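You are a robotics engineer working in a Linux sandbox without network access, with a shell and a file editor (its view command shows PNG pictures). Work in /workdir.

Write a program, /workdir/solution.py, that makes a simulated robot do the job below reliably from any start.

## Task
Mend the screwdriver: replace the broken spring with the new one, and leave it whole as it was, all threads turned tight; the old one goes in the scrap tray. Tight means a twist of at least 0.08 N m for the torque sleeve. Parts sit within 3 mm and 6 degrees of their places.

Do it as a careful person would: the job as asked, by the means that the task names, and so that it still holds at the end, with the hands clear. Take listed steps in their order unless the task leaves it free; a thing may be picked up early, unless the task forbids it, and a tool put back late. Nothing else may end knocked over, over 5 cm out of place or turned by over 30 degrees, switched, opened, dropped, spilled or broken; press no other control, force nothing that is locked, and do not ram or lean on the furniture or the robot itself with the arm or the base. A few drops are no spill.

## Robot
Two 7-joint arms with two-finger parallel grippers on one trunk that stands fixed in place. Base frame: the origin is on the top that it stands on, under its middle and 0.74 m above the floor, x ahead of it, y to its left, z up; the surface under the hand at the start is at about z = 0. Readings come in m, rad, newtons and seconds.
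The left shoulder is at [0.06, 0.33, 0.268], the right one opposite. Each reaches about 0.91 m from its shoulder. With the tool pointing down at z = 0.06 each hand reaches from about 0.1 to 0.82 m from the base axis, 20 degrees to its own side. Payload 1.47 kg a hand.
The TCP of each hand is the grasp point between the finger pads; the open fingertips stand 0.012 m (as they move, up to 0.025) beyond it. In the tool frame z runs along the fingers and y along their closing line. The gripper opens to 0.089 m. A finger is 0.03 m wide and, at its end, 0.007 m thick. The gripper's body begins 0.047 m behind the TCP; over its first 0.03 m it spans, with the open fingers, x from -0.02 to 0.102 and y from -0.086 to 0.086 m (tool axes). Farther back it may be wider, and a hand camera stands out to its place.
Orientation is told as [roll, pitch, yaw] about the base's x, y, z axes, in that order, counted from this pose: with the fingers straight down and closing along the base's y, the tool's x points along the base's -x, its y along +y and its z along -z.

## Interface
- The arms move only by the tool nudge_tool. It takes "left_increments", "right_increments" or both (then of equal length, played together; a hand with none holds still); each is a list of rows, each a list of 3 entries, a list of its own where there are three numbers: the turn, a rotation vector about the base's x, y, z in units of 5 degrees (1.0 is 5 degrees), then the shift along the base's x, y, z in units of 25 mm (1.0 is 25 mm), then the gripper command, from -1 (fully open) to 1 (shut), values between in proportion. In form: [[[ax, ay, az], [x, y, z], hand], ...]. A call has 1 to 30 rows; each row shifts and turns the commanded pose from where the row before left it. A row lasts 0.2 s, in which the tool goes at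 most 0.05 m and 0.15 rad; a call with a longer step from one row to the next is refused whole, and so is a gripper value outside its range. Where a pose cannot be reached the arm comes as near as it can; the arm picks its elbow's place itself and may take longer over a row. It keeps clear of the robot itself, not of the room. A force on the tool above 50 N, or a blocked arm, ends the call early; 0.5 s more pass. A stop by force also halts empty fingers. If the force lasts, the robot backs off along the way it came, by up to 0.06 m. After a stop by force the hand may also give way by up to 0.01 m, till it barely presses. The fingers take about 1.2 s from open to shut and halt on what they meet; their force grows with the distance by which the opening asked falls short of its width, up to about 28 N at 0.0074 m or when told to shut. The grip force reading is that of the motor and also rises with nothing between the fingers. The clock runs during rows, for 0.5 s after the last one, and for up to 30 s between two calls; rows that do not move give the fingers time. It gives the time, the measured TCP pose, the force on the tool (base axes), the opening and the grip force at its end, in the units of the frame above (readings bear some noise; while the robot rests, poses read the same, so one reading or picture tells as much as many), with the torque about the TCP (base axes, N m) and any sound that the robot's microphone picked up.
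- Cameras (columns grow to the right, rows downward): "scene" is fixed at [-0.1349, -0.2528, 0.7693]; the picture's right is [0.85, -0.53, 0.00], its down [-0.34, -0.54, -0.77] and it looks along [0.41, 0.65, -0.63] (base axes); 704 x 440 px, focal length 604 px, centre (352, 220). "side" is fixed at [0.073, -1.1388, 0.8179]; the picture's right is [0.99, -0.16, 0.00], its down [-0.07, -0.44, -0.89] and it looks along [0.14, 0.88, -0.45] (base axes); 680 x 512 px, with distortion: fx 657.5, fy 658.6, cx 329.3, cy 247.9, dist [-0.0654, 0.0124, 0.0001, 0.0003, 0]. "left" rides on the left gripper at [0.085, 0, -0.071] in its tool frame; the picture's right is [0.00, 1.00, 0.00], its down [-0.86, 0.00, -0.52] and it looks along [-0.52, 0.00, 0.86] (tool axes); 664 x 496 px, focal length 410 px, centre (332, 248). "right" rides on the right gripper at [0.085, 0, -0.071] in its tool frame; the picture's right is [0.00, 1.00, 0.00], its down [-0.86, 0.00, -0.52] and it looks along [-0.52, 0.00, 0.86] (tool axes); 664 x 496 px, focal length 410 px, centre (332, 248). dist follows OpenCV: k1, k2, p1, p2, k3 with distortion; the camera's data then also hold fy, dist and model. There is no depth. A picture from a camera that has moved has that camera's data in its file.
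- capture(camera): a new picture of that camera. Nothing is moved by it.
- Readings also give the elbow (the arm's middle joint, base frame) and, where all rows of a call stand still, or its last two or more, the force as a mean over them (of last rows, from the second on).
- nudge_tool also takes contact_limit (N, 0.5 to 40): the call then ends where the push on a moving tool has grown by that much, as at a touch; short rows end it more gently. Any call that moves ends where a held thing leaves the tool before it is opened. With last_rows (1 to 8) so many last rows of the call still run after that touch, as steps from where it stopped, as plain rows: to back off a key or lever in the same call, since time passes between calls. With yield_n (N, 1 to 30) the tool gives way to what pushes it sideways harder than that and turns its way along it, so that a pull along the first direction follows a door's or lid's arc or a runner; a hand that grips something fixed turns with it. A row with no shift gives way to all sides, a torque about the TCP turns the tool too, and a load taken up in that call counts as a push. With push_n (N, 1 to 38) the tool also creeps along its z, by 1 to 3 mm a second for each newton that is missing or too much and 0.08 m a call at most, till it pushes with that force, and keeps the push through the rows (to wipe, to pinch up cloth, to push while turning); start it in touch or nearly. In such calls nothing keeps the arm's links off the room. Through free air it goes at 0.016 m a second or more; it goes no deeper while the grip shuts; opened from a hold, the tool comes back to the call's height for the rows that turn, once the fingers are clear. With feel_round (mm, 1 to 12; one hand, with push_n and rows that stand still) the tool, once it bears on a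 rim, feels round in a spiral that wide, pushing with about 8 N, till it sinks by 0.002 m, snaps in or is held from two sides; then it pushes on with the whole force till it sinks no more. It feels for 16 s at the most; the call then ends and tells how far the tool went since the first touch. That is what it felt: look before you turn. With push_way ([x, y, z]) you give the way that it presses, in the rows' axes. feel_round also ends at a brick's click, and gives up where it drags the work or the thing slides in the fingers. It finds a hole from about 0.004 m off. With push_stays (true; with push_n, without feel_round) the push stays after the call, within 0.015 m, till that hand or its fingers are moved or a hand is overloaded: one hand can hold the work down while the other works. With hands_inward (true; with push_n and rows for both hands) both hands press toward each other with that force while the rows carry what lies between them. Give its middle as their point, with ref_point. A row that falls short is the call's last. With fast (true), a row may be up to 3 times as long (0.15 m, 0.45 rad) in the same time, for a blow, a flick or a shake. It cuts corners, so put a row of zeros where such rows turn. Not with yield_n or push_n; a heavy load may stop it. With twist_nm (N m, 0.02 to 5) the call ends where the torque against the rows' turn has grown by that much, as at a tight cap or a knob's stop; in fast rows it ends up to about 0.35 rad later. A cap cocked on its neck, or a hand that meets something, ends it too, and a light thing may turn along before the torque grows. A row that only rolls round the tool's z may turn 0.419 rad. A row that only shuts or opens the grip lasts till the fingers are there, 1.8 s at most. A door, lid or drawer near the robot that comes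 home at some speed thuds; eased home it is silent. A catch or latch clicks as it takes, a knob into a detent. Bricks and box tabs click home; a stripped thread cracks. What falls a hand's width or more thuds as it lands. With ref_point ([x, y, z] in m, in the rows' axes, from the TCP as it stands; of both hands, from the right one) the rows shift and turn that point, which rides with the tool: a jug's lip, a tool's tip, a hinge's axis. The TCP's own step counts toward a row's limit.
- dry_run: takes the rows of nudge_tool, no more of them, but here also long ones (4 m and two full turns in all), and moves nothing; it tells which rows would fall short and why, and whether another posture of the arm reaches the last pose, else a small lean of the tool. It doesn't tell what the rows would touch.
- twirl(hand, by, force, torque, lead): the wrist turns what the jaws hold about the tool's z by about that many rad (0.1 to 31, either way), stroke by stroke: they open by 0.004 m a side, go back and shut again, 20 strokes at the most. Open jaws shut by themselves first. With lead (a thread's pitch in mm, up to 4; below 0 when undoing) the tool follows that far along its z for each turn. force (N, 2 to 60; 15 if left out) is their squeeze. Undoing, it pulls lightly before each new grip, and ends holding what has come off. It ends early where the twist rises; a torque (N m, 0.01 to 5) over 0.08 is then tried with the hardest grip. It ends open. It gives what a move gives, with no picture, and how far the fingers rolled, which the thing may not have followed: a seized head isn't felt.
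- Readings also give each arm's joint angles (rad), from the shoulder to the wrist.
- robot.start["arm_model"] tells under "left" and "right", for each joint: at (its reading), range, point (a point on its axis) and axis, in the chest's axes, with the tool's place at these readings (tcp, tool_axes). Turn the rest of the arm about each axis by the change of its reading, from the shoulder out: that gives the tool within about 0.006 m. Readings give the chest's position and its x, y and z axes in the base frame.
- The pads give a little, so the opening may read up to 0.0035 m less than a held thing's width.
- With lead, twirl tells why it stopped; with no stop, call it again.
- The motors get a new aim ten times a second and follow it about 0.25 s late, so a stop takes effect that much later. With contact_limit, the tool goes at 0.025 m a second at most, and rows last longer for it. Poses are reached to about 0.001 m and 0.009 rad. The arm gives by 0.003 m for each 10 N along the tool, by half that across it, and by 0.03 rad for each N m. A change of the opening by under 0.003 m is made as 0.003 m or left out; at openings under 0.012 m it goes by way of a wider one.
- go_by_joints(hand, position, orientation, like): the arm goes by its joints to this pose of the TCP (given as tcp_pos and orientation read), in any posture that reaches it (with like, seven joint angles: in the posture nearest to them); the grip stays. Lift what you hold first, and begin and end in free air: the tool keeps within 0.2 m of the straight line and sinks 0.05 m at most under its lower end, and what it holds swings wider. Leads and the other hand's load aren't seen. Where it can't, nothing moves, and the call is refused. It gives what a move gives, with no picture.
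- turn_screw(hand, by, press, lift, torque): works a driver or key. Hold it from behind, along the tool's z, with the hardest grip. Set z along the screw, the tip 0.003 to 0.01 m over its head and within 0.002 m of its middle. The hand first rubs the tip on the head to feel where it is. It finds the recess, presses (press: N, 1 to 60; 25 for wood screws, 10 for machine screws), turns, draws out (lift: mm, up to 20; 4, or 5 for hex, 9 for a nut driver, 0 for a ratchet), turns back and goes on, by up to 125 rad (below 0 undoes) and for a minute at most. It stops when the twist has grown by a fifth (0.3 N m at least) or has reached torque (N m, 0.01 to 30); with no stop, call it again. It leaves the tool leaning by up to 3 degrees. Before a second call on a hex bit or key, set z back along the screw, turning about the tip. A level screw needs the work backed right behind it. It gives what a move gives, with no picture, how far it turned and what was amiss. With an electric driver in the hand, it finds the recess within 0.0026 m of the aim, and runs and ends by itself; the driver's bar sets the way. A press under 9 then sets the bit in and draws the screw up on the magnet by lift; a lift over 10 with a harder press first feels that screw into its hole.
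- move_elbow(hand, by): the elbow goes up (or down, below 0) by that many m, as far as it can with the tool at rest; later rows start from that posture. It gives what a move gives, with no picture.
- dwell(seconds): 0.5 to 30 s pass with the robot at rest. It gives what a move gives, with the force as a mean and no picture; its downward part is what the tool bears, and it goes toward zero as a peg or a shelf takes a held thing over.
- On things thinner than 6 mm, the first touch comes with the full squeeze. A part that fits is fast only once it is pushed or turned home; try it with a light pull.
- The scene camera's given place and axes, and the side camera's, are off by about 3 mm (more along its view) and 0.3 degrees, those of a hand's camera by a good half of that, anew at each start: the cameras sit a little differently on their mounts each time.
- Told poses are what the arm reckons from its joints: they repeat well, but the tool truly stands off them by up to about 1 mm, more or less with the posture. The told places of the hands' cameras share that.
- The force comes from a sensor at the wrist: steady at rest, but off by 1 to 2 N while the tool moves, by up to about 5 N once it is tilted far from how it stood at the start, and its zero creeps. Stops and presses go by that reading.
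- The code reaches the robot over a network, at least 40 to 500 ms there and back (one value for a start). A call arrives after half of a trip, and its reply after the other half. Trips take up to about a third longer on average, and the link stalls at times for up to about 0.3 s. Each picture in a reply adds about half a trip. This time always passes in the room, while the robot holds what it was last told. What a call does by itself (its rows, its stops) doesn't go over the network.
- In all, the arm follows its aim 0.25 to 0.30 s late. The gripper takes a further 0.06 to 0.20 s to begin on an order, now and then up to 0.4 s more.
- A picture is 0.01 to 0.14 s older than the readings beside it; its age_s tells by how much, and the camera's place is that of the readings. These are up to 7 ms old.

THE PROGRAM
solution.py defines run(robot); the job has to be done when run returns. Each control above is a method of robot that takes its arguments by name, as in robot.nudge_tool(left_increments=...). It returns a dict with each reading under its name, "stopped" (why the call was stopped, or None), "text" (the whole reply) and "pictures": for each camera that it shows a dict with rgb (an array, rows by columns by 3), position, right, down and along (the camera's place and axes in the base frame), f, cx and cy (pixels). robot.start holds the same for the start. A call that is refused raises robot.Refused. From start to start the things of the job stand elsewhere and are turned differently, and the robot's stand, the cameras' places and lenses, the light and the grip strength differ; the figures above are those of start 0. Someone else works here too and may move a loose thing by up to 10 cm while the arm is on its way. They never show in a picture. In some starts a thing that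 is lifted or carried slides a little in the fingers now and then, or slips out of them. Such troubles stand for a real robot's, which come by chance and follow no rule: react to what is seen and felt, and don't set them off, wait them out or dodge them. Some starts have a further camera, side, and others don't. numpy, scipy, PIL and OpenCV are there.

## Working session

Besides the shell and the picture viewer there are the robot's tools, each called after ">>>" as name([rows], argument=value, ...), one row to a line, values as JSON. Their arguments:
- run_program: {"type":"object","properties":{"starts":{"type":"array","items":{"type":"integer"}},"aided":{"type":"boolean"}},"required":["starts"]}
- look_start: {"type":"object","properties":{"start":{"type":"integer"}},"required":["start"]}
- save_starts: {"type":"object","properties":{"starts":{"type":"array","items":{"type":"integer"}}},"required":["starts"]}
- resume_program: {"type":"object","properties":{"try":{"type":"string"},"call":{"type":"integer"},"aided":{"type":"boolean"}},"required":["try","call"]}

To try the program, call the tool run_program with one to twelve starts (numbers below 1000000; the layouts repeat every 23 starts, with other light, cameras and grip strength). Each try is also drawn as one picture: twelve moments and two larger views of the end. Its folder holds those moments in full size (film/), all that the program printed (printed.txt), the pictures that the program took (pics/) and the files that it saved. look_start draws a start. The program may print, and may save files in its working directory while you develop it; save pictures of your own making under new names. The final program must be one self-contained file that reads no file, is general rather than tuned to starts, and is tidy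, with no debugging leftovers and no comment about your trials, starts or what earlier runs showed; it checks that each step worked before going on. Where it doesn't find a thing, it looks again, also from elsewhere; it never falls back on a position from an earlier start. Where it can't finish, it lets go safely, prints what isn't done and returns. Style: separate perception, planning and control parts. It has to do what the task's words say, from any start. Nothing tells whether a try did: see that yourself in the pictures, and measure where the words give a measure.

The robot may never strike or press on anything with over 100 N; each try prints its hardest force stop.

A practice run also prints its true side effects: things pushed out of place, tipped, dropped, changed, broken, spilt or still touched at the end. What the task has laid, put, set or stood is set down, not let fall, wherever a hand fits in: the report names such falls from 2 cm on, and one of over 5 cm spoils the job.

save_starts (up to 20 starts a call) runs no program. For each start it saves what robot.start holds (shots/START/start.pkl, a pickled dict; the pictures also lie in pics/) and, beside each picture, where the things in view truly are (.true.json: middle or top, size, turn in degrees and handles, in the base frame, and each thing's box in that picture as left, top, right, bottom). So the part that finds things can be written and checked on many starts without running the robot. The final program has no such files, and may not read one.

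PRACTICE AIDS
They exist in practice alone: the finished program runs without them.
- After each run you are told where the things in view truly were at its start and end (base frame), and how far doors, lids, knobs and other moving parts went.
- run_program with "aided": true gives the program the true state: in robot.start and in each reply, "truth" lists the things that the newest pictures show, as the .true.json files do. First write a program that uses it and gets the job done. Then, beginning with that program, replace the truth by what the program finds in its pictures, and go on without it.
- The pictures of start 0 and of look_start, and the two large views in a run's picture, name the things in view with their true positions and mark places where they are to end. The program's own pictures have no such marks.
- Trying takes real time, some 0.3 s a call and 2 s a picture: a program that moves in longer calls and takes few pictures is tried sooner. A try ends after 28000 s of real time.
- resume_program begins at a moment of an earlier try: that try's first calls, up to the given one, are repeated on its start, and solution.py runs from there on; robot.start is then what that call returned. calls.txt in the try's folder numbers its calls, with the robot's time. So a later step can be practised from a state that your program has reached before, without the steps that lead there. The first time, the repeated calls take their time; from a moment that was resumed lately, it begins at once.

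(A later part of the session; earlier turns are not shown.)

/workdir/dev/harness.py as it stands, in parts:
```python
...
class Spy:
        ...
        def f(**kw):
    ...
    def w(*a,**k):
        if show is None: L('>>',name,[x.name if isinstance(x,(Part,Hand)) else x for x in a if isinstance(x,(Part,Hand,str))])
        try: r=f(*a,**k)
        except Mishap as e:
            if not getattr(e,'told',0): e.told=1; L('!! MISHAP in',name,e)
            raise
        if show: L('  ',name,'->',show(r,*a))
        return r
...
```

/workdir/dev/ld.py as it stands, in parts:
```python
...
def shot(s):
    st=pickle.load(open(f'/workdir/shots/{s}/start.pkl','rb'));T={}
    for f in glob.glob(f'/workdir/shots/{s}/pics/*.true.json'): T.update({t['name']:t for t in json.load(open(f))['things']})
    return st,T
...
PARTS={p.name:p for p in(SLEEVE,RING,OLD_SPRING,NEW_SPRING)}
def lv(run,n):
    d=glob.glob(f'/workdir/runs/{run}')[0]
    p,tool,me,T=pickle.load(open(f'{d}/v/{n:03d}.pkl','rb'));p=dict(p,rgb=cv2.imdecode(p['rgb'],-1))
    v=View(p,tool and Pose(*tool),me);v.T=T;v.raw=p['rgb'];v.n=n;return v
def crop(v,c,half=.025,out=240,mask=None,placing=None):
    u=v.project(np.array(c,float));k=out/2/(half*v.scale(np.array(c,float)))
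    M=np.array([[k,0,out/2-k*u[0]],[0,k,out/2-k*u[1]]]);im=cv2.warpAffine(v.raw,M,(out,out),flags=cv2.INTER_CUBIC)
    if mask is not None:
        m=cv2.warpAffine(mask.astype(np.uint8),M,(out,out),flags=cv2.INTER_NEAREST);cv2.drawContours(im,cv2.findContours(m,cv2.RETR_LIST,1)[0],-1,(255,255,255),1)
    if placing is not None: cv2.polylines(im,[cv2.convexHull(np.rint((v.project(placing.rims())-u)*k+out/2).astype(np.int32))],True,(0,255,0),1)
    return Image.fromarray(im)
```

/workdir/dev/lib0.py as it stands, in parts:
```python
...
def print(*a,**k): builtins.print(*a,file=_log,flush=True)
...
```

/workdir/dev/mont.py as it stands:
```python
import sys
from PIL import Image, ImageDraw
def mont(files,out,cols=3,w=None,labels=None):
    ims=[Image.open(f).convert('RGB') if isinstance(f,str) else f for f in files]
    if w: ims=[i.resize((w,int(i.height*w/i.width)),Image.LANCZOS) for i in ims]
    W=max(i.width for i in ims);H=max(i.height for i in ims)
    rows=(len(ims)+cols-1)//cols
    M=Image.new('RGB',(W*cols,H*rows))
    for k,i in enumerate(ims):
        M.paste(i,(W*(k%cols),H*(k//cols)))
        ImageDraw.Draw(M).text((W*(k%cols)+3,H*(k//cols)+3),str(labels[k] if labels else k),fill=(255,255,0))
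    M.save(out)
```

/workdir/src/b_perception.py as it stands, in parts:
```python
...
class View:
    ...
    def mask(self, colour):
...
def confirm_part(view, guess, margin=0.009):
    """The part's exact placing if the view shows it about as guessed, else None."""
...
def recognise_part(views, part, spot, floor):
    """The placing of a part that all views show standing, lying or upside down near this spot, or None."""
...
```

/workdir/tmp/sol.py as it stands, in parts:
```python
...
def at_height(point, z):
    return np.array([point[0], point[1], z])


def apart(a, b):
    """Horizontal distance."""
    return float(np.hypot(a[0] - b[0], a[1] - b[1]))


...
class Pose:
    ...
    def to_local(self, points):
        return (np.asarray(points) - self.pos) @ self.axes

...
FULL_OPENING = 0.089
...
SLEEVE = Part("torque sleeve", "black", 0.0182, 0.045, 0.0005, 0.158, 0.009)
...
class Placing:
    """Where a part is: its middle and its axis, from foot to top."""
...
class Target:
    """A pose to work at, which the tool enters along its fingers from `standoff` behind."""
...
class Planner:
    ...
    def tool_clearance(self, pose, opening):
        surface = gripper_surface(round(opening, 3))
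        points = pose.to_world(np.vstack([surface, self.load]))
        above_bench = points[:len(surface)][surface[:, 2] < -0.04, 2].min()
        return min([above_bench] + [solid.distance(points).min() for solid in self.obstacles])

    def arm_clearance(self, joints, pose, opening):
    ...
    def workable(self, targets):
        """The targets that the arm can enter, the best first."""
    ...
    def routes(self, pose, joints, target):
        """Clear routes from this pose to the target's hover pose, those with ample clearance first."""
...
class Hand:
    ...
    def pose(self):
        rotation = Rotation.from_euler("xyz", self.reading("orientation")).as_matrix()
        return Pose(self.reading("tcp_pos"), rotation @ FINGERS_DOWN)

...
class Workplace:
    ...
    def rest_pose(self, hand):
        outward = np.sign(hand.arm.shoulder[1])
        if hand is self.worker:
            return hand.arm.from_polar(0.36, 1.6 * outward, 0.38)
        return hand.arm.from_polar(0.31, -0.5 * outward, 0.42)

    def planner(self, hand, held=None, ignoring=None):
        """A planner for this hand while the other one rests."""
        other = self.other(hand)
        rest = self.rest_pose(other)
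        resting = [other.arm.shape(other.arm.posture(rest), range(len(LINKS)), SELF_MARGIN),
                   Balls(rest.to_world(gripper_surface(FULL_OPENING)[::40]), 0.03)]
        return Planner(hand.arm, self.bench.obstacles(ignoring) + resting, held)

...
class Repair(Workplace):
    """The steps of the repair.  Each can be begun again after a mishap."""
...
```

>>> run_program(starts=[0,2,3,4,12,17], aided=true)

```text
start 0: the program ran to its end; ended at 481 s after 267 calls; force stops 0; side effects: none; picture: runs/012_start0/film.png
truly, at the start (base frame, m): new spring middle [0.177, 0.221, 0.01], turned 125.0 degrees; torque sleeve middle [0.2, 0.31, 0.174], turned -90.0 degrees; scrap tray top [0.18, 0.47, 0.004], turned -90.0 degrees; clutch leaflet middle [0.445, 0.242, 0.133], turned -74.0 degrees; purple and green fan jig middle [0.349, -0.113, 0.031], turned -90.0 degrees; wide white plug middle [0.202, -0.109, 0.005], turned -90.0 degrees; cordless screwdriver middle [0.2, 0.31, 0.114], turned -90.0 degrees; narrow white plug middle [0.201, -0.156, 0.005], turned -90.0 degrees
truly, at the end (base frame, m): new spring middle [0.143, 0.109, 0.01], turned 111.0 degrees; thrust ring middle [0.2, 0.31, 0.189], turned -89.0 degrees; torque sleeve middle [0.224, 0.159, 0.023], turned 39.0 degrees; broken spring middle [0.2, 0.31, 0.174], turned -89.0 degrees; scrap tray top [0.18, 0.47, 0.004], turned -90.0 degrees; purple and green fan jig middle [0.349, -0.113, 0.031], turned -90.0 degrees; ageing supply middle [0.33, -0.335, 0.038], turned -90.0 degrees; channel chart middle [0.541, -0.335, 0.133], turned -90.0 degrees; narrow white plug middle [0.201, -0.156, 0.005], turned -90.0 degrees; wide red plug middle [0.202,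 -0.243, 0.005], turned -90.0 degrees; wide white plug middle [0.202, -0.109, 0.005], turned -90.0 degrees
While trying to take off the torque sleeve: the torque sleeve is nowhere to be seen.
While trying to take off the torque sleeve: the torque sleeve is nowhere to be seen.
While trying to take off the torque sleeve: the torque sleeve is nowhere to be seen.
Not done: take off the torque sleeve; take off the thrust ring; put the broken spring in the scrap tray; fit the new spring; fit the thrust ring; fit the torque sleeve; tighten the torque sleeve.

start 2: the program ran to its end; ended at 758 s after 417 calls; force stops 0; side effects: none; picture: runs/012_start2/film.png
truly, at the start (base frame, m): new spring middle [0.13, 0.249, 0.01], turned -85.0 degrees; torque sleeve middle [0.2, 0.31, 0.174], turned -90.0 degrees; scrap tray top [0.18, 0.47, 0.004], turned -90.0 degrees; clutch leaflet middle [0.442, 0.226, 0.133], turned -80.0 degrees; purple and green fan jig middle [0.349, -0.113, 0.031], turned -90.0 degrees; wide white plug middle [0.202, -0.109, 0.005], turned -90.0 degrees; cordless screwdriver middle [0.2, 0.31, 0.114], turned -90.0 degrees; narrow white plug middle [0.201, -0.157, 0.005], turned -90.0 degrees
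truly, at the end (base frame, m): new spring middle [0.2, 0.311, 0.174], turned 117.0 degrees; torque sleeve middle [0.2, 0.31, 0.174], turned -26.0 degrees; broken spring middle [0.177, 0.469, 0.014], turned -45.0 degrees; scrap tray top [0.18, 0.47, 0.004], turned -90.0 degrees; purple and green fan jig middle [0.349, -0.113, 0.031], turned -90.0 degrees; ageing supply middle [0.33, -0.335, 0.038], turned -90.0 degrees; channel chart middle [0.541, -0.335, 0.133], turned -90.0 degrees; narrow white plug middle [0.201, -0.157, 0.005], turned -90.0 degrees; wide red plug middle [0.202, -0.244, 0.005], turned -90.0 degrees; wide white plug middle [0.202, -0.109, 0.005], turned -90.0 degrees
While trying to tighten the torque sleeve: the sleeve does not screw home.
While trying to tighten the torque sleeve: the sleeve does not screw home.
While trying to tighten the torque sleeve: the sleeve does not screw home.
Not done: tighten the torque sleeve.

start 3: the program ran to its end; ended at 1146 s after 556 calls; force stops 0; side effects: none; picture: runs/012_start3/film.png
truly, at the start (base frame, m): new spring middle [0.291, 0.384, 0.01], turned -106.0 degrees; torque sleeve middle [0.2, 0.31, 0.174], turned -90.0 degrees; scrap tray top [0.18, 0.47, 0.004], turned -90.0 degrees; clutch leaflet middle [0.456, 0.215, 0.133], turned -79.0 degrees; purple and green fan jig middle [0.349, -0.113, 0.031], turned -90.0 degrees; wide white plug middle [0.202, -0.109, 0.005], turned -90.0 degrees
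truly, at the end (base frame, m): new spring middle [0.2, 0.311, 0.174], turned -32.0 degrees; thrust ring middle [0.2, 0.31, 0.189], turned -68.0 degrees; torque sleeve middle [0.2, 0.31, 0.174], turned 33.0 degrees; broken spring middle [0.177, 0.466, 0.014], turned -43.0 degrees; scrap tray top [0.18, 0.47, 0.004], turned -90.0 degrees; purple and green fan jig middle [0.349, -0.113, 0.031], turned -90.0 degrees; ageing supply middle [0.33, -0.335, 0.038], turned -90.0 degrees; channel chart middle [0.541, -0.335, 0.133], turned -90.0 degrees; narrow white plug middle [0.201, -0.157, 0.005], turned -90.0 degrees; wide red plug middle [0.202, -0.244, 0.005], turned -90.0 degrees; wide white plug middle [0.202, -0.109, 0.005], turned -90.0 degrees
While trying to take off the torque sleeve: the torque sleeve is nowhere to be seen.
While trying to take off the torque sleeve: the torque sleeve is nowhere to be seen.
While trying to fit the new spring: the new spring is not where it was.
While trying to tighten the torque sleeve: the sleeve does not screw home.
While trying to tighten the torque sleeve: the sleeve does not screw home.
While trying to tighten the torque sleeve: the sleeve does not screw home.
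Not done: tighten the torque sleeve.

start 4: the program ran to its end; ended at 229 s after 128 calls; force stops 0; side effects: none; picture: runs/012_start4/film.png
truly, at the start (base frame, m): new spring middle [0.272, 0.147, 0.01], turned -5.0 degrees; torque sleeve middle [0.2, 0.31, 0.174], turned -90.0 degrees; scrap tray top [0.18, 0.47, 0.004], turned -90.0 degrees; purple and green fan jig middle [0.349, -0.113, 0.031], turned -90.0 degrees; clutch leaflet middle [0.491, 0.308, 0.133], turned -93.0 degrees; cordless screwdriver middle [0.2, 0.31, 0.114], turned -90.0 degrees
truly, at the end (base frame, m): new spring middle [0.272, 0.147, 0.01], turned -5.0 degrees; thrust ring middle [0.2, 0.31, 0.189], turned -89.0 degrees; torque sleeve middle [0.158, 0.114, 0.023], turned -46.0 degrees; broken spring middle [0.2, 0.31, 0.174], turned -89.0 degrees; scrap tray top [0.18, 0.47, 0.004], turned -90.0 degrees; purple and green fan jig middle [0.349, -0.113, 0.031], turned -90.0 degrees; ageing supply middle [0.33, -0.335, 0.038], turned -90.0 degrees; channel chart middle [0.541, -0.335, 0.133], turned -90.0 degrees; narrow white plug middle [0.201, -0.157, 0.005], turned -90.0 degrees; wide red plug middle [0.202, -0.244, 0.005], turned -90.0 degrees; wide white plug middle [0.202, -0.109, 0.005], turned -90.0 degrees
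While trying to take off the torque sleeve: the torque sleeve slipped out of the fingers.
While trying to take off the torque sleeve: the left hand finds no clear way.
While trying to take off the torque sleeve: the left hand finds no clear way.
Not done: take off the torque sleeve; take off the thrust ring; put the broken spring in the scrap tray; fit the new spring; fit the thrust ring; fit the torque sleeve; tighten the torque sleeve.

start 12: the program ran to its end; ended at 0 s after 0 calls; force stops 0; side effects: none; picture: runs/012_start12/film.png
truly, at the start (base frame, m): new spring middle [0.22, 0.42, 0.01], turned 73.0 degrees; torque sleeve middle [0.2, 0.36, 0.174], turned -90.0 degrees; scrap tray top [0.18, 0.52, 0.004], turned -90.0 degrees; channel chart middle [0.541, -0.285, 0.133], turned -90.0 degrees; ageing supply middle [0.33, -0.285, 0.038], turned -90.0 degrees; pink and blue fan jig middle [0.349, -0.507, 0.031], turned -90.0 degrees; purple and green fan jig middle [0.349, -0.063, 0.031], turned -90.0 degrees; wide red plug middle [0.202, -0.193, 0.005], turned -90.0 degrees
truly, at the end (base frame, m): new spring middle [0.22, 0.42, 0.01], turned 73.0 degrees; torque sleeve middle [0.2, 0.36, 0.174], turned -90.0 degrees; scrap tray top [0.18, 0.52, 0.004], turned -90.0 degrees; channel chart middle [0.541, -0.285, 0.133], turned -90.0 degrees; ageing supply middle [0.33, -0.285, 0.038], turned -90.0 degrees; pink and blue fan jig middle [0.349, -0.507, 0.031], turned -90.0 degrees; purple and green fan jig middle [0.349, -0.063, 0.031], turned -90.0 degrees; wide red plug middle [0.202, -0.193, 0.005], turned -90.0 degrees
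While trying to find the screwdriver: the right hand finds no clear way.
While trying to find the screwdriver: the right hand finds no clear way.
While trying to find the screwdriver: the right hand finds no clear way.
While trying to stand clear: the right hand finds no clear way.
While trying to stand clear: the right hand finds no clear way.
While trying to stand clear: the right hand finds no clear way.
Not done: find the screwdriver; lay the new spring ready; unscrew the torque sleeve; take off the torque sleeve; take off the thrust ring; put the broken spring in the scrap tray; fit the new spring; fit the thrust ring; fit the torque sleeve; tighten the torque sleeve.

start 17: the program ran to its end; ended at 669 s after 383 calls; force stops 0; side effects: none; picture: runs/012_start17/film.png
truly, at the start (base frame, m): new spring middle [0.026, 0.22, 0.01], turned -173.0 degrees; torque sleeve middle [0.2, 0.31, 0.174], turned -90.0 degrees; scrap tray top [0.18, 0.47, 0.004], turned -90.0 degrees; clutch leaflet middle [0.422, 0.25, 0.133], turned -110.0 degrees; purple and green fan jig middle [0.349, -0.113, 0.031], turned -90.0 degrees
truly, at the end (base frame, m): torque sleeve middle [0.2, 0.31, 0.174], turned -15.0 degrees; broken spring middle [0.18, 0.47, 0.014], turned -44.0 degrees; scrap tray top [0.18, 0.47, 0.004], turned -90.0 degrees; purple and green fan jig middle [0.349, -0.113, 0.031], turned -90.0 degrees; ageing supply middle [0.33, -0.335, 0.038], turned -90.0 degrees; channel chart middle [0.541, -0.335, 0.133], turned -90.0 degrees; narrow white plug middle [0.201, -0.157, 0.005], turned -90.0 degrees; wide red plug middle [0.202, -0.244, 0.005], turned -90.0 degrees; wide white plug middle [0.202, -0.109, 0.005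], turned -90.0 degrees
While trying to tighten the torque sleeve: the sleeve does not screw home.
While trying to tighten the torque sleeve: the sleeve does not screw home.
While trying to tighten the torque sleeve: the sleeve does not screw home.
Not done: tighten the torque sleeve.
```

```bash
cd /workdir; n=$(grep -m1 '>> tighten' runs/012_start17/log.txt | cut -c2-4); dev/lg 012_start17 $((n-12)) $((n+42)) 150 | sed -E 's/ q \[[^]]*\]//' | grep -v 'g .04'; echo; dev/lg 012_start4 70 128 200 | grep -E 'part ->|>>|MISH|DRY|STOP|feel|spots|find_' | head -30
```

```text
[188 350.8] l 3 (212.8,147.3,94.2) s-.87 t0.00 F [.0,.2,-.2] Mz -.02 g .036 
[190 355.3] l 17 (198.7,310.7,271.5) s-.14 t-.01 F [-.1,.0,-.7] Mz .0 g .036 
[190 355.3] travel -> polar [.14,-.14,.27,.0,.0]
[191 355.3] capture left [(new sp,[.199,.311,.174],0),(thrust,[.199,.31,.189],0),(torque,[.2,.311,.261],0),(broken,[.18,.47,.014],0)]
[191 355.3] confirm_part -> torque sleeve None doubt [1.54]
[191 355.3] >> slip_over_spindle []
[192 356.2] l 1 (199.8,309.9,274.6) s-.13 t0.00 F [-.1,.2,-.4] Mz .0 g .036 
[193 357.8] l 5 (199.4,310.8,250.9) s-.14 t0.00 F [-.1,-.1,-.5] Mz -.01 g .036 
[194 359.2] l 4 (199.3,310.6,233.6) s-.14 t-.00 F [.2,.2,-.2] Mz .0 g .036 
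[195 361.2] l 7 (199.4,310.8,202.2) s-.14 t0.00 F [-.1,-.2,-.4] Mz -.01 g .036 
[196 363.1] l 8 (198.7,310.2,191.2) s-.14 t-.00 F [-.7,.2,.1] Mz -.01 g .036 STOP touch
[196 363.1] feel_down -> (-.2)
[199 367.2] l 2 (199.6,310.5,272.3) s-.15 t0.00 F [.01,-.05,-.13] Mz -.02 g .0559 
[200 367.2] capture left [(new sp,[.198,.311,.174],0),(torque,[.2,.31,.18],0),(broken,[.18,.47,.014],0)]
[200 367.2] confirm_part -> torque sleeve (198.9,310.6,180.5) doubt [.38] err (-1.1,.6,.5)
[200 367.2] >> persist [tighten the torque sleeve]
[200 367.2] >> tighten []
[201 371.3] l 17 (199.7,310.1,190.3) s-.14 t-.01 F [-.1,.0,-.1] Mz .0 g .0559 
[204 375.9] l 6 (199.6,310.7,191.2) s-1.14 t-.00 F [.2,-.3,.5] Mz .01 g .0355 
[206 380.5] l 6 (199.7,310.3,191.0) s-1.14 t-.01 F [1.0,.3,-.3] Mz -.02 g .0352 
[208 385.1] l 6 (199.4,310.8,190.7) s-1.14 t0.00 F [.5,.5,-.2] Mz -.01 g .0348 
[210 390.6] l 6 (199.1,310.9,190.8) s-1.13 t-.00 F [.3,.2,-2.1] Mz .0 g .0355 
[212 395.9] l 6 (199.3,310.4,192.0) s-1.14 t-.00 F [1.8,-1.4,2.5] Mz -.02 g .036 
[214 401.5] l 6 (198.8,310.8,191.1) s-1.14 t-.00 F [.6,.0,-.2] Mz -.03 g .036 
[216 406.6] l 6 (199.4,309.9,190.9) s-1.14 t-.00 F [1.2,.0,-.1] Mz -.01 g .0355 
[218 411.2] l 6 (200.0,310.1,191.2) s-1.14 t-.00 F [.5,-.6,.0] Mz -.02 g .0348 
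[220 416.2] l 6 (199.4,310.6,191.2) s-1.14 t-.01 F [1.3,.4,.0] Mz .0 g .0352 
[222 421.5] l 6 (199.7,309.8,191.1) s-1.14 t-.00 F [1.6,1.0,-.3] Mz .0 g .0355 
[224 428.1] l 18 (199.6,310.5,190.9) s-1.13 t-.00 F [1.8,1.2,-.2] Mz -.01 g .036 
[226 434.8] l 18 (199.2,310.6,191.2) s-1.14 t-.00 F [.4,.1,-.1] Mz .01 g .036 
[228 441.3] l 18 (199.0,310.3,190.9) s-.32 t-.00 F [-.7,-.3,.5] Mz -.1 g .0352 STOP row 12 (left hand): the torque grew
[230 444.7] l 18 (199.8,309.8,191.3) s0.81 t-.00 F [1.0,-.3,.1] Mz -.1 g .0352 STOP row 3 (left hand): the torque grew
[232 447.8] l 18 (199.9,309.9,191.4) s0.74 t-.00 F [.8,.4,-.1] Mz -.01 g .0348 STOP row 4 (left hand): the torque grew
[234 450.8] l 18 (200.2,310.1,191.4) s0.76 t-.00 F [.5,.6,.7] Mz -.09 g .0348 STOP row 4 (left hand): the torque grew 
[237 454.9] l 18 (198.7,310.3,191.5) s0.64 t-.00 F [.3,-1.1,.2] Mz -.04 g .0348 STOP row 4 (left hand): the torque gre
[239 458.0] l 18 (199.8,311.1,192.2) s0.80 t-.00 F [.8,-.3,.5] Mz -.11 g .0352 STOP row 3 (left hand): the torque grew
[242 462.0] l 18 (200.3,310.8,191.7) s0.65 t0.00 F [1.0,.9,.4] Mz -.08 g .0348 STOP row 4 (left hand): the torque grew

[ 71 137.0] >> persist [take off the torque sleeve]
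[ 71 137.0] >> take_off [torque sleeve]
[ 73 138.5] confirm_part -> torque sleeve (197.8,310.4,180.5) doubt [.35] err (-2.2,.4,.5)
[ 73 138.5] >> fetch [torque sleeve]
[ 77 145.7] confirm_part -> torque sleeve (198.5,310.2,180.5) doubt [.36] err (-1.5,.2,.5)
[ 78 150.2] >> set_down [left]
[ 80 154.1] l 20 (155.9,112.8,268.1) s-1.15 t-.00 F [-.5,.1,.3] Mz .0 g .0 q [.3,-1.1,.6,2.6,.5,1.6,-.6] STOP row 13 (left hand): the held thing left the tool; the commanded pose is now the measured o
[ 80 154.1] !! MISHAP in travel the torque sleeve slipped out of the fingers
[ 80 154.1] >> tidy_hands []
[ 80 154.1] >> take_off [torque sleeve]
[ 83 157.9] confirm_part -> torque sleeve None doubt [2.93]
[ 83 157.9] >> overview []
[ 92 170.1] find_leaflet -> ((392.0,310.0,.0),-4)
[ 92 170.1] find_tray -> ((179.2,469.9,.0),90)
[ 92 170.1] >> spot_part [torque sleeve]
[ 94 170.1] likely_spots -> [(161.0,121.0),(224.0,334.0),(248.0,448.0),(-43.0,-2.0)]
[ 94 170.1] >> inspect [torque sleeve]
[ 97 176.2] recognise_part -> torque sleeve None doubt [1.02,3.68]
[ 97 176.2] >> inspect [torque sleeve]
[100 183.1] recognise_part -> torque sleeve None doubt []
[100 183.1] >> inspect [torque sleeve]
[103 186.1] recognise_part -> torque sleeve None doubt []
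[103 186.1] >> inspect [torque sleeve]
[103 186.1] !! MISHAP in travel the left hand finds no clear way
[103 186.1] >> tidy_hands []
[103 186.1] >> take_off [torque sleeve]
[106 191.9] confirm_part -> torque sleeve None doubt [2.99]
[106 191.9] >> overview []
[115 203.9] find_leaflet -> ((392.0,307.0,.0),-4)
[115 203.9] find_tray -> ((179.2,469.7,.0),90)
```

```bash
cd /workdir/dev && cat > t9.py <<'E'
"""t9.py RUNGLOB [max]: replay perception calls; show those that disagree with the truth"""
from ld import *
ims=[];lab=[];stats={}
seen=set()
for d in sorted(x for g in sys.argv[1].split(',') for x in glob.glob('/workdir/runs/'+g)):
    if not os.path.exists(d+'/percep.pkl'):continue
    run=os.path.basename(d)
    for kind,ns,name,rest,res in pickle.load(open(d+'/percep.pkl','rb')):
        V=[lv(run,n) for n in ns];p=PARTS[name];t=V[0].T.get(name)
        there=t and (np.linalg.norm(np.array(t['centre'])-rest[0])<.005 if kind=='confirm' else apart(t['centre'],rest[0])<.015 and t['centre'][2]<.05)
        D=[];f=sol.fit_placing
        def spy(*a):
            r=f(*a);D.append(r[1]);return r
        sol.fit_placing=spy
        r=confirm_part(V[0],Placing(p,*rest)) if kind=='confirm' else recognise_part(V,p,*rest)
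        sol.fit_placing=f
        where='hand' if t and np.linalg.norm(t['centre']-V[0].tool.pos)<.04 else 'spin' if t and t['centre'][2]>.1 else 'bench'
        if there and r: stats.setdefault((name,where),[]).append([min(D),*((r.centre-t['centre'])[:2])])
        bad=bool(there)!=bool(r) or r and r.lying!=(60<t['tilt']<120) or r and p is SLEEVE and (r.axis[2]<-.7)!=(t['tilt']>150)
        if bad:
            c=t['centre'] if there else at_height(rest[0],.01) if kind!='confirm' else rest[0]
            key=(run,name,tuple(np.round(c,2)),tuple(V[0].pos.round(1)))
            if key in seen: continue
            seen.add(key)
            print(run,kind,ns,name,where,'there' if there else 'absent',t and t['tilt'],r and r.axis.round(1),np.round(np.array(D[:1]+sorted(D[1:])[:1])*1e3,2))
            ims.append(crop(V[0],c,.045 if p is SLEEVE else .025,260,V[0].mask(p.colour)^(V[0].mask('orange')&(p is SLEEVE)),r));lab.append(f'{run} {ns}')
for k,v in sorted(stats.items()):
    v=np.array(v)*1e3;print(k,len(v),'doubt med/max',np.median(v[:,0]).round(2),v[:,0].max().round(2),'err mean',v[:,1:].mean(0).round(1),'max',np.abs(v[:,1:]).max(0).round(1))
n=int(sys.argv[2]) if len(sys.argv)>2 else 12
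if ims: mont(ims[:n],'../tmp/a.png',6,labels=lab)
E
python3 t9.py '012_*'; python3 - <<'E'
from ld import *
class Rb: pass
for s in range(23):
    r=Rb();r.start,_=shot(s);w=Repair(r);h=w.helper;P=w.planner(h);t=Target(w.rest_pose(h),FULL_OPENING)
    ok=next(P.routes(h.pose,h.joints,t),None)
    if not ok: print(s,h.pose.pos,h.joints,P.tool_clearance(h.pose,.089),P.arm_clearance(h.joints,h.pose,.089),list(P.workable([t])))
E
```

```text
012_start0 confirm [40] new spring hand there 1 None [1.28]
012_start0 recognise [109] torque sleeve bench there 0 None [1.11 3.35]
012_start17 confirm [132] broken spring hand there 0 None [1.17]
012_start17 confirm [191] torque sleeve hand there 0 None [1.54]
012_start2 confirm [147] broken spring hand there 0 None [6.21]
012_start2 confirm [166] new spring hand there 1 None [1.22]
012_start2 confirm [206] torque sleeve hand there 1 None [1.57]
012_start3 recognise [84] torque sleeve bench there 0 None [1.03 3.93]
012_start3 confirm [263] broken spring hand there 0 None [5.76]
012_start3 confirm [308] new spring hand there 1 None [1.17]
012_start3 confirm [348] torque sleeve hand there 0 None [1.64]
012_start4 recognise [97] torque sleeve bench there 0 None [1.02 3.68]
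('broken spring', 'bench') 3 doubt med/max 0.24 0.33 err mean [ 0.6 -0.2] max [1.3 1.2]
('broken spring', 'spin') 3 doubt med/max 0.47 0.54 err mean [ 0.9 -0.5] max [1.4 0.9]
('new spring', 'bench') 24 doubt med/max 0.26 0.45 err mean [ 0.2 -0.2] max [1.9 1.6]
('new spring', 'hand') 6 doubt med/max 0.4 0.9 err mean [ 0.3 -0.2] max [1.4 2.5]
('new spring', 'spin') 3 doubt med/max 0.72 0.88 err mean [ 0.7 -0.6] max [1.5 1.1]
('thrust ring', 'bench') 9 doubt med/max 0.23 0.28 err mean [-0.1 -0.4] max [1.6 1.5]
('thrust ring', 'hand') 9 doubt med/max 0.44 0.71 err mean [ 0.9 -0.8] max [1.8 2.1]
('thrust ring', 'spin') 6 doubt med/max 0.25 0.38 err mean [ 0.3 -0.4] max [1.  1.5]
('torque sleeve', 'bench') 9 doubt med/max 0.79 0.96 err mean [ 0.3 -0.1] max [1.  0.9]
('torque sleeve', 'hand') 17 doubt med/max 0.35 0.41 err mean [-0.1 -0.4] max [1.5 1.3]
('torque sleeve', 'spin') 13 doubt med/max 0.35 0.41 err mean [-0.5  0. ] max [2.2 3.7]
12 [ 0.434 -0.329  0.357] [ 1.466 -0.843 -0.911  1.969 -0.646  1.737 -2.508] 0.0649273535376082 0.16575169318600533 [Target(pose=Pose(pos=array([ 0.332, -0.181,  0.42 ]), axes=array([[ 0.878,  0.479,  0.   ],
       [ 0.479, -0.878,  0.   ],
       [ 0.   ,  0.   , -1.   ]])), opening=0.089, standoff=0.0, cost=0.0, next_tilt=0.0)]
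```

View /workdir/tmp/a.png

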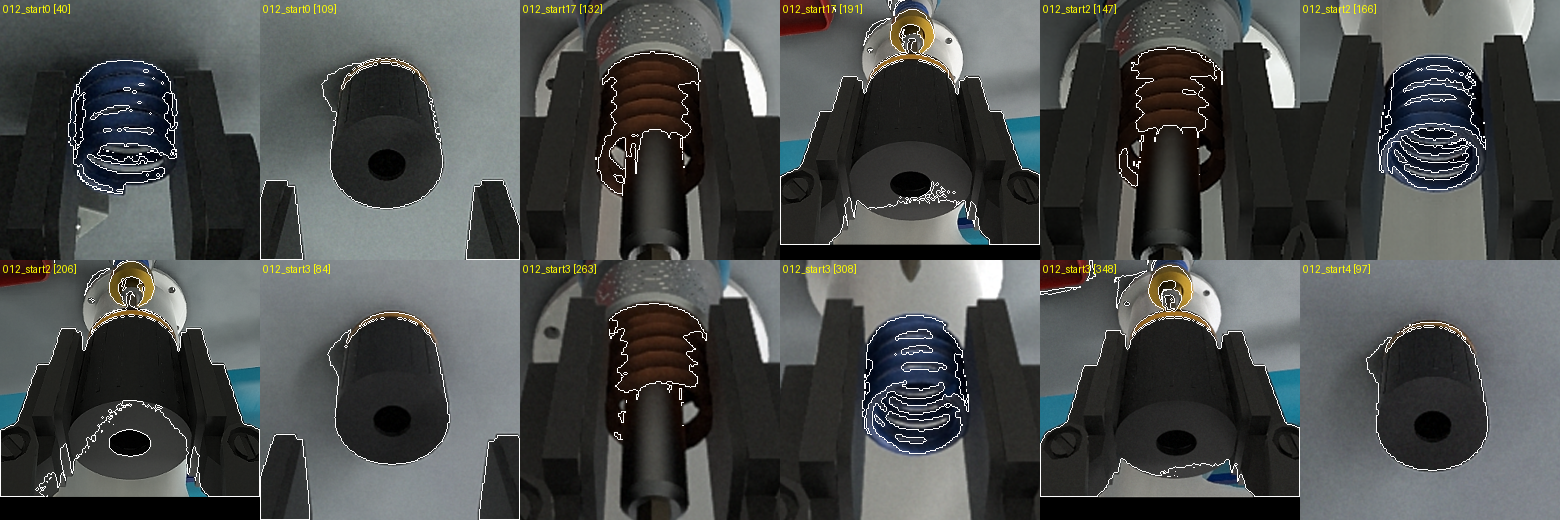

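```bash
cd /workdir/dev && cat > t10.py <<'E'
from ld import *
for d in sorted(glob.glob('/workdir/runs/'+sys.argv[1])):
    run=os.path.basename(d);o=[]
    for f in sorted(glob.glob(d+'/v/*.pkl')):
        p,tool,me,T=pickle.load(open(f,'rb'))
        for n,t in T.items():
            if n in PARTS and tool and np.linalg.norm(t['centre']-tool[0])<.04: o.append(f"{f[-7:-4]}{n[:3]}{(Pose(*tool).to_local(t['centre'])*1e3)[[0,2]].round().astype(int)}t{t['tilt']}")
    print(run,' '.join(o))
E
python3 t10.py '012_*'; cd ..; grep -h feel_down runs/012_*/log.txt | awk '{printf "%s ",$NF}'; echo; grep -h -o "'new sp', [^)]*" runs/012_start3/log.txt | uniq | head -8;  grep -h -o "'new sp', [^)]*" runs/012_start0/log.txt | uniq | head -5; grep -c DRY runs/012_*/log.txt; cut -c1-100 runs/008_start0/log.txt | awk '{print $1,$6,$10}' | tr '\n' ';'
```

```text
012_start0 019tor[ 1 17]t0 021tor[ 0 17]t0 023tor[ 1 17]t0 040new[ 4 21]t1 101tor[-1 11]t0
012_start12 
012_start17 019tor[-1 17]t0 021tor[-1 17]t0 023tor[-1 17]t0 041new[-11  19]t0 095tor[ 0 12]t0 113thr[ 1 22]t0 113bro[ 1 37]t0 132bro[ 1 18]t0 147new[ 1 18]t0 151new[ 1 17]t0 167thr[ 0 22]t1 171thr[ 0 22]t1 187tor[ 1 10]t0 191tor[ 1 10]t0 257new[ 0 17]t0 257tor[ 1 17]t0 319new[ 1 18]t0 319tor[ 1 18]t0 379new[-1 18]t0 379tor[ 0 18]t0
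012_start2 019tor[ 0 18]t0 021tor[-1 19]t0 023tor[ 1 18]t0 047new[-8 20]t0 110tor[ 0 11]t0 128thr[ 0 22]t0 128bro[ 0 38]t0 147bro[ 0 18]t0 162new[-2 18]t0 166new[-1 17]t1 182thr[-1 21]t0 186thr[ 0 21]t1 202tor[-1 11]t0 206tor[-1 11]t1 280new[-1 18]t0 280tor[-1 18]t0 344new[ 0 17]t0 344tor[ 0 17]t0 413new[ 0 18]t0 413tor[ 0 18]t0
012_start3 019tor[ 1 18]t0 021tor[ 5 18]t0 023tor[-3 18]t0 076tor[-1 12]t0 245thr[ 0 22]t0 245bro[-1 37]t0 263bro[-1 18]t0 304new[-2 19]t1 308new[-1 19]t1 324thr[-1 21]t0 328thr[-1 22]t0 344tor[ 0 10]t0 348tor[ 0 11]t0 420new[ 0 17]t0 420thr[0 2]t0 420tor[ 0 17]t0 487new[-1 17]t0 487thr[-1  2]t0 487tor[-1 17]t0 552new[-1 17]t0 552thr[0 2]t0 552tor[ 0 17]t0
012_start4 019tor[ 1 19]t0 021tor[ 0 18]t0 023tor[ 2 19]t0 077tor[ 1 11]t0
(-0.1) (0.1) (0.1) (0.2) (-0.4) (-0.0) (-0.0) (-0.4) (-0.2) (-0.3) (0.1) (-0.3) (-0.3) (-0.2) (-0.3) (-0.2) (-0.1) (-0.3) (-0.4) (0.4) (0.1) (3.8) (3.6) (-0.1) 
'new sp', [0.291, 0.384, 0.01], 0
'new sp', [0.311, 0.44, 0.01], 0
'new sp', [0.31, 0.44, 0.01], 1
'new sp', [0.199, 0.309, 0.253], 1
'new sp', [0.199, 0.309, 0.174], 0
'new sp', [0.198, 0.309, 0.174], 0
'new sp', [0.201, 0.31, 0.174], 0
'new sp', [0.2, 0.31, 0.174], 0
'new sp', [0.177, 0.221, 0.01], 0
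'new sp', [0.178, 0.222, 0.01], 1
'new sp', [0.143, 0.109, 0.01], 0
runs/012_start0/log.txt:0
runs/012_start12/log.txt:0
runs/012_start17/log.txt:0
runs/012_start2/log.txt:6
runs/012_start3/log.txt:0
runs/012_start4/log.txt:0
5.9 [0.14, 0.0361;0.03 -3.113 -0.13;0.03 -3.085 -0.13;0.1 -2.983 -0.07;0.2 -2.784 -0.04;0.3 -2.482 0.02;-0.2 -2.677 0.03;-0.2 -2.88 0.06;-0.05 -2.93 0.09;-0.05 -2.976 0.11;-0.05 -3.028 0.11;-0.05 -3.079 0.15;-0.05 -3.128 0.12;-0.05 3.114 0.44;-0.05 3.063 0.31;-0.05 3.016 0.26;-0.05 2.96 0.25;-0.05 2.906 0.13;-0.05 2.862 0.3;-0.05 2.824 0.7;-0.05 2.768 0.59;-0.05 2.717 0.51;-0.05 2.668 0.5;-0.05 2.615 0.39;-0.05 2.562 0.4;-0.05 2.515 0.38;T 0.174], 0.31,;
```

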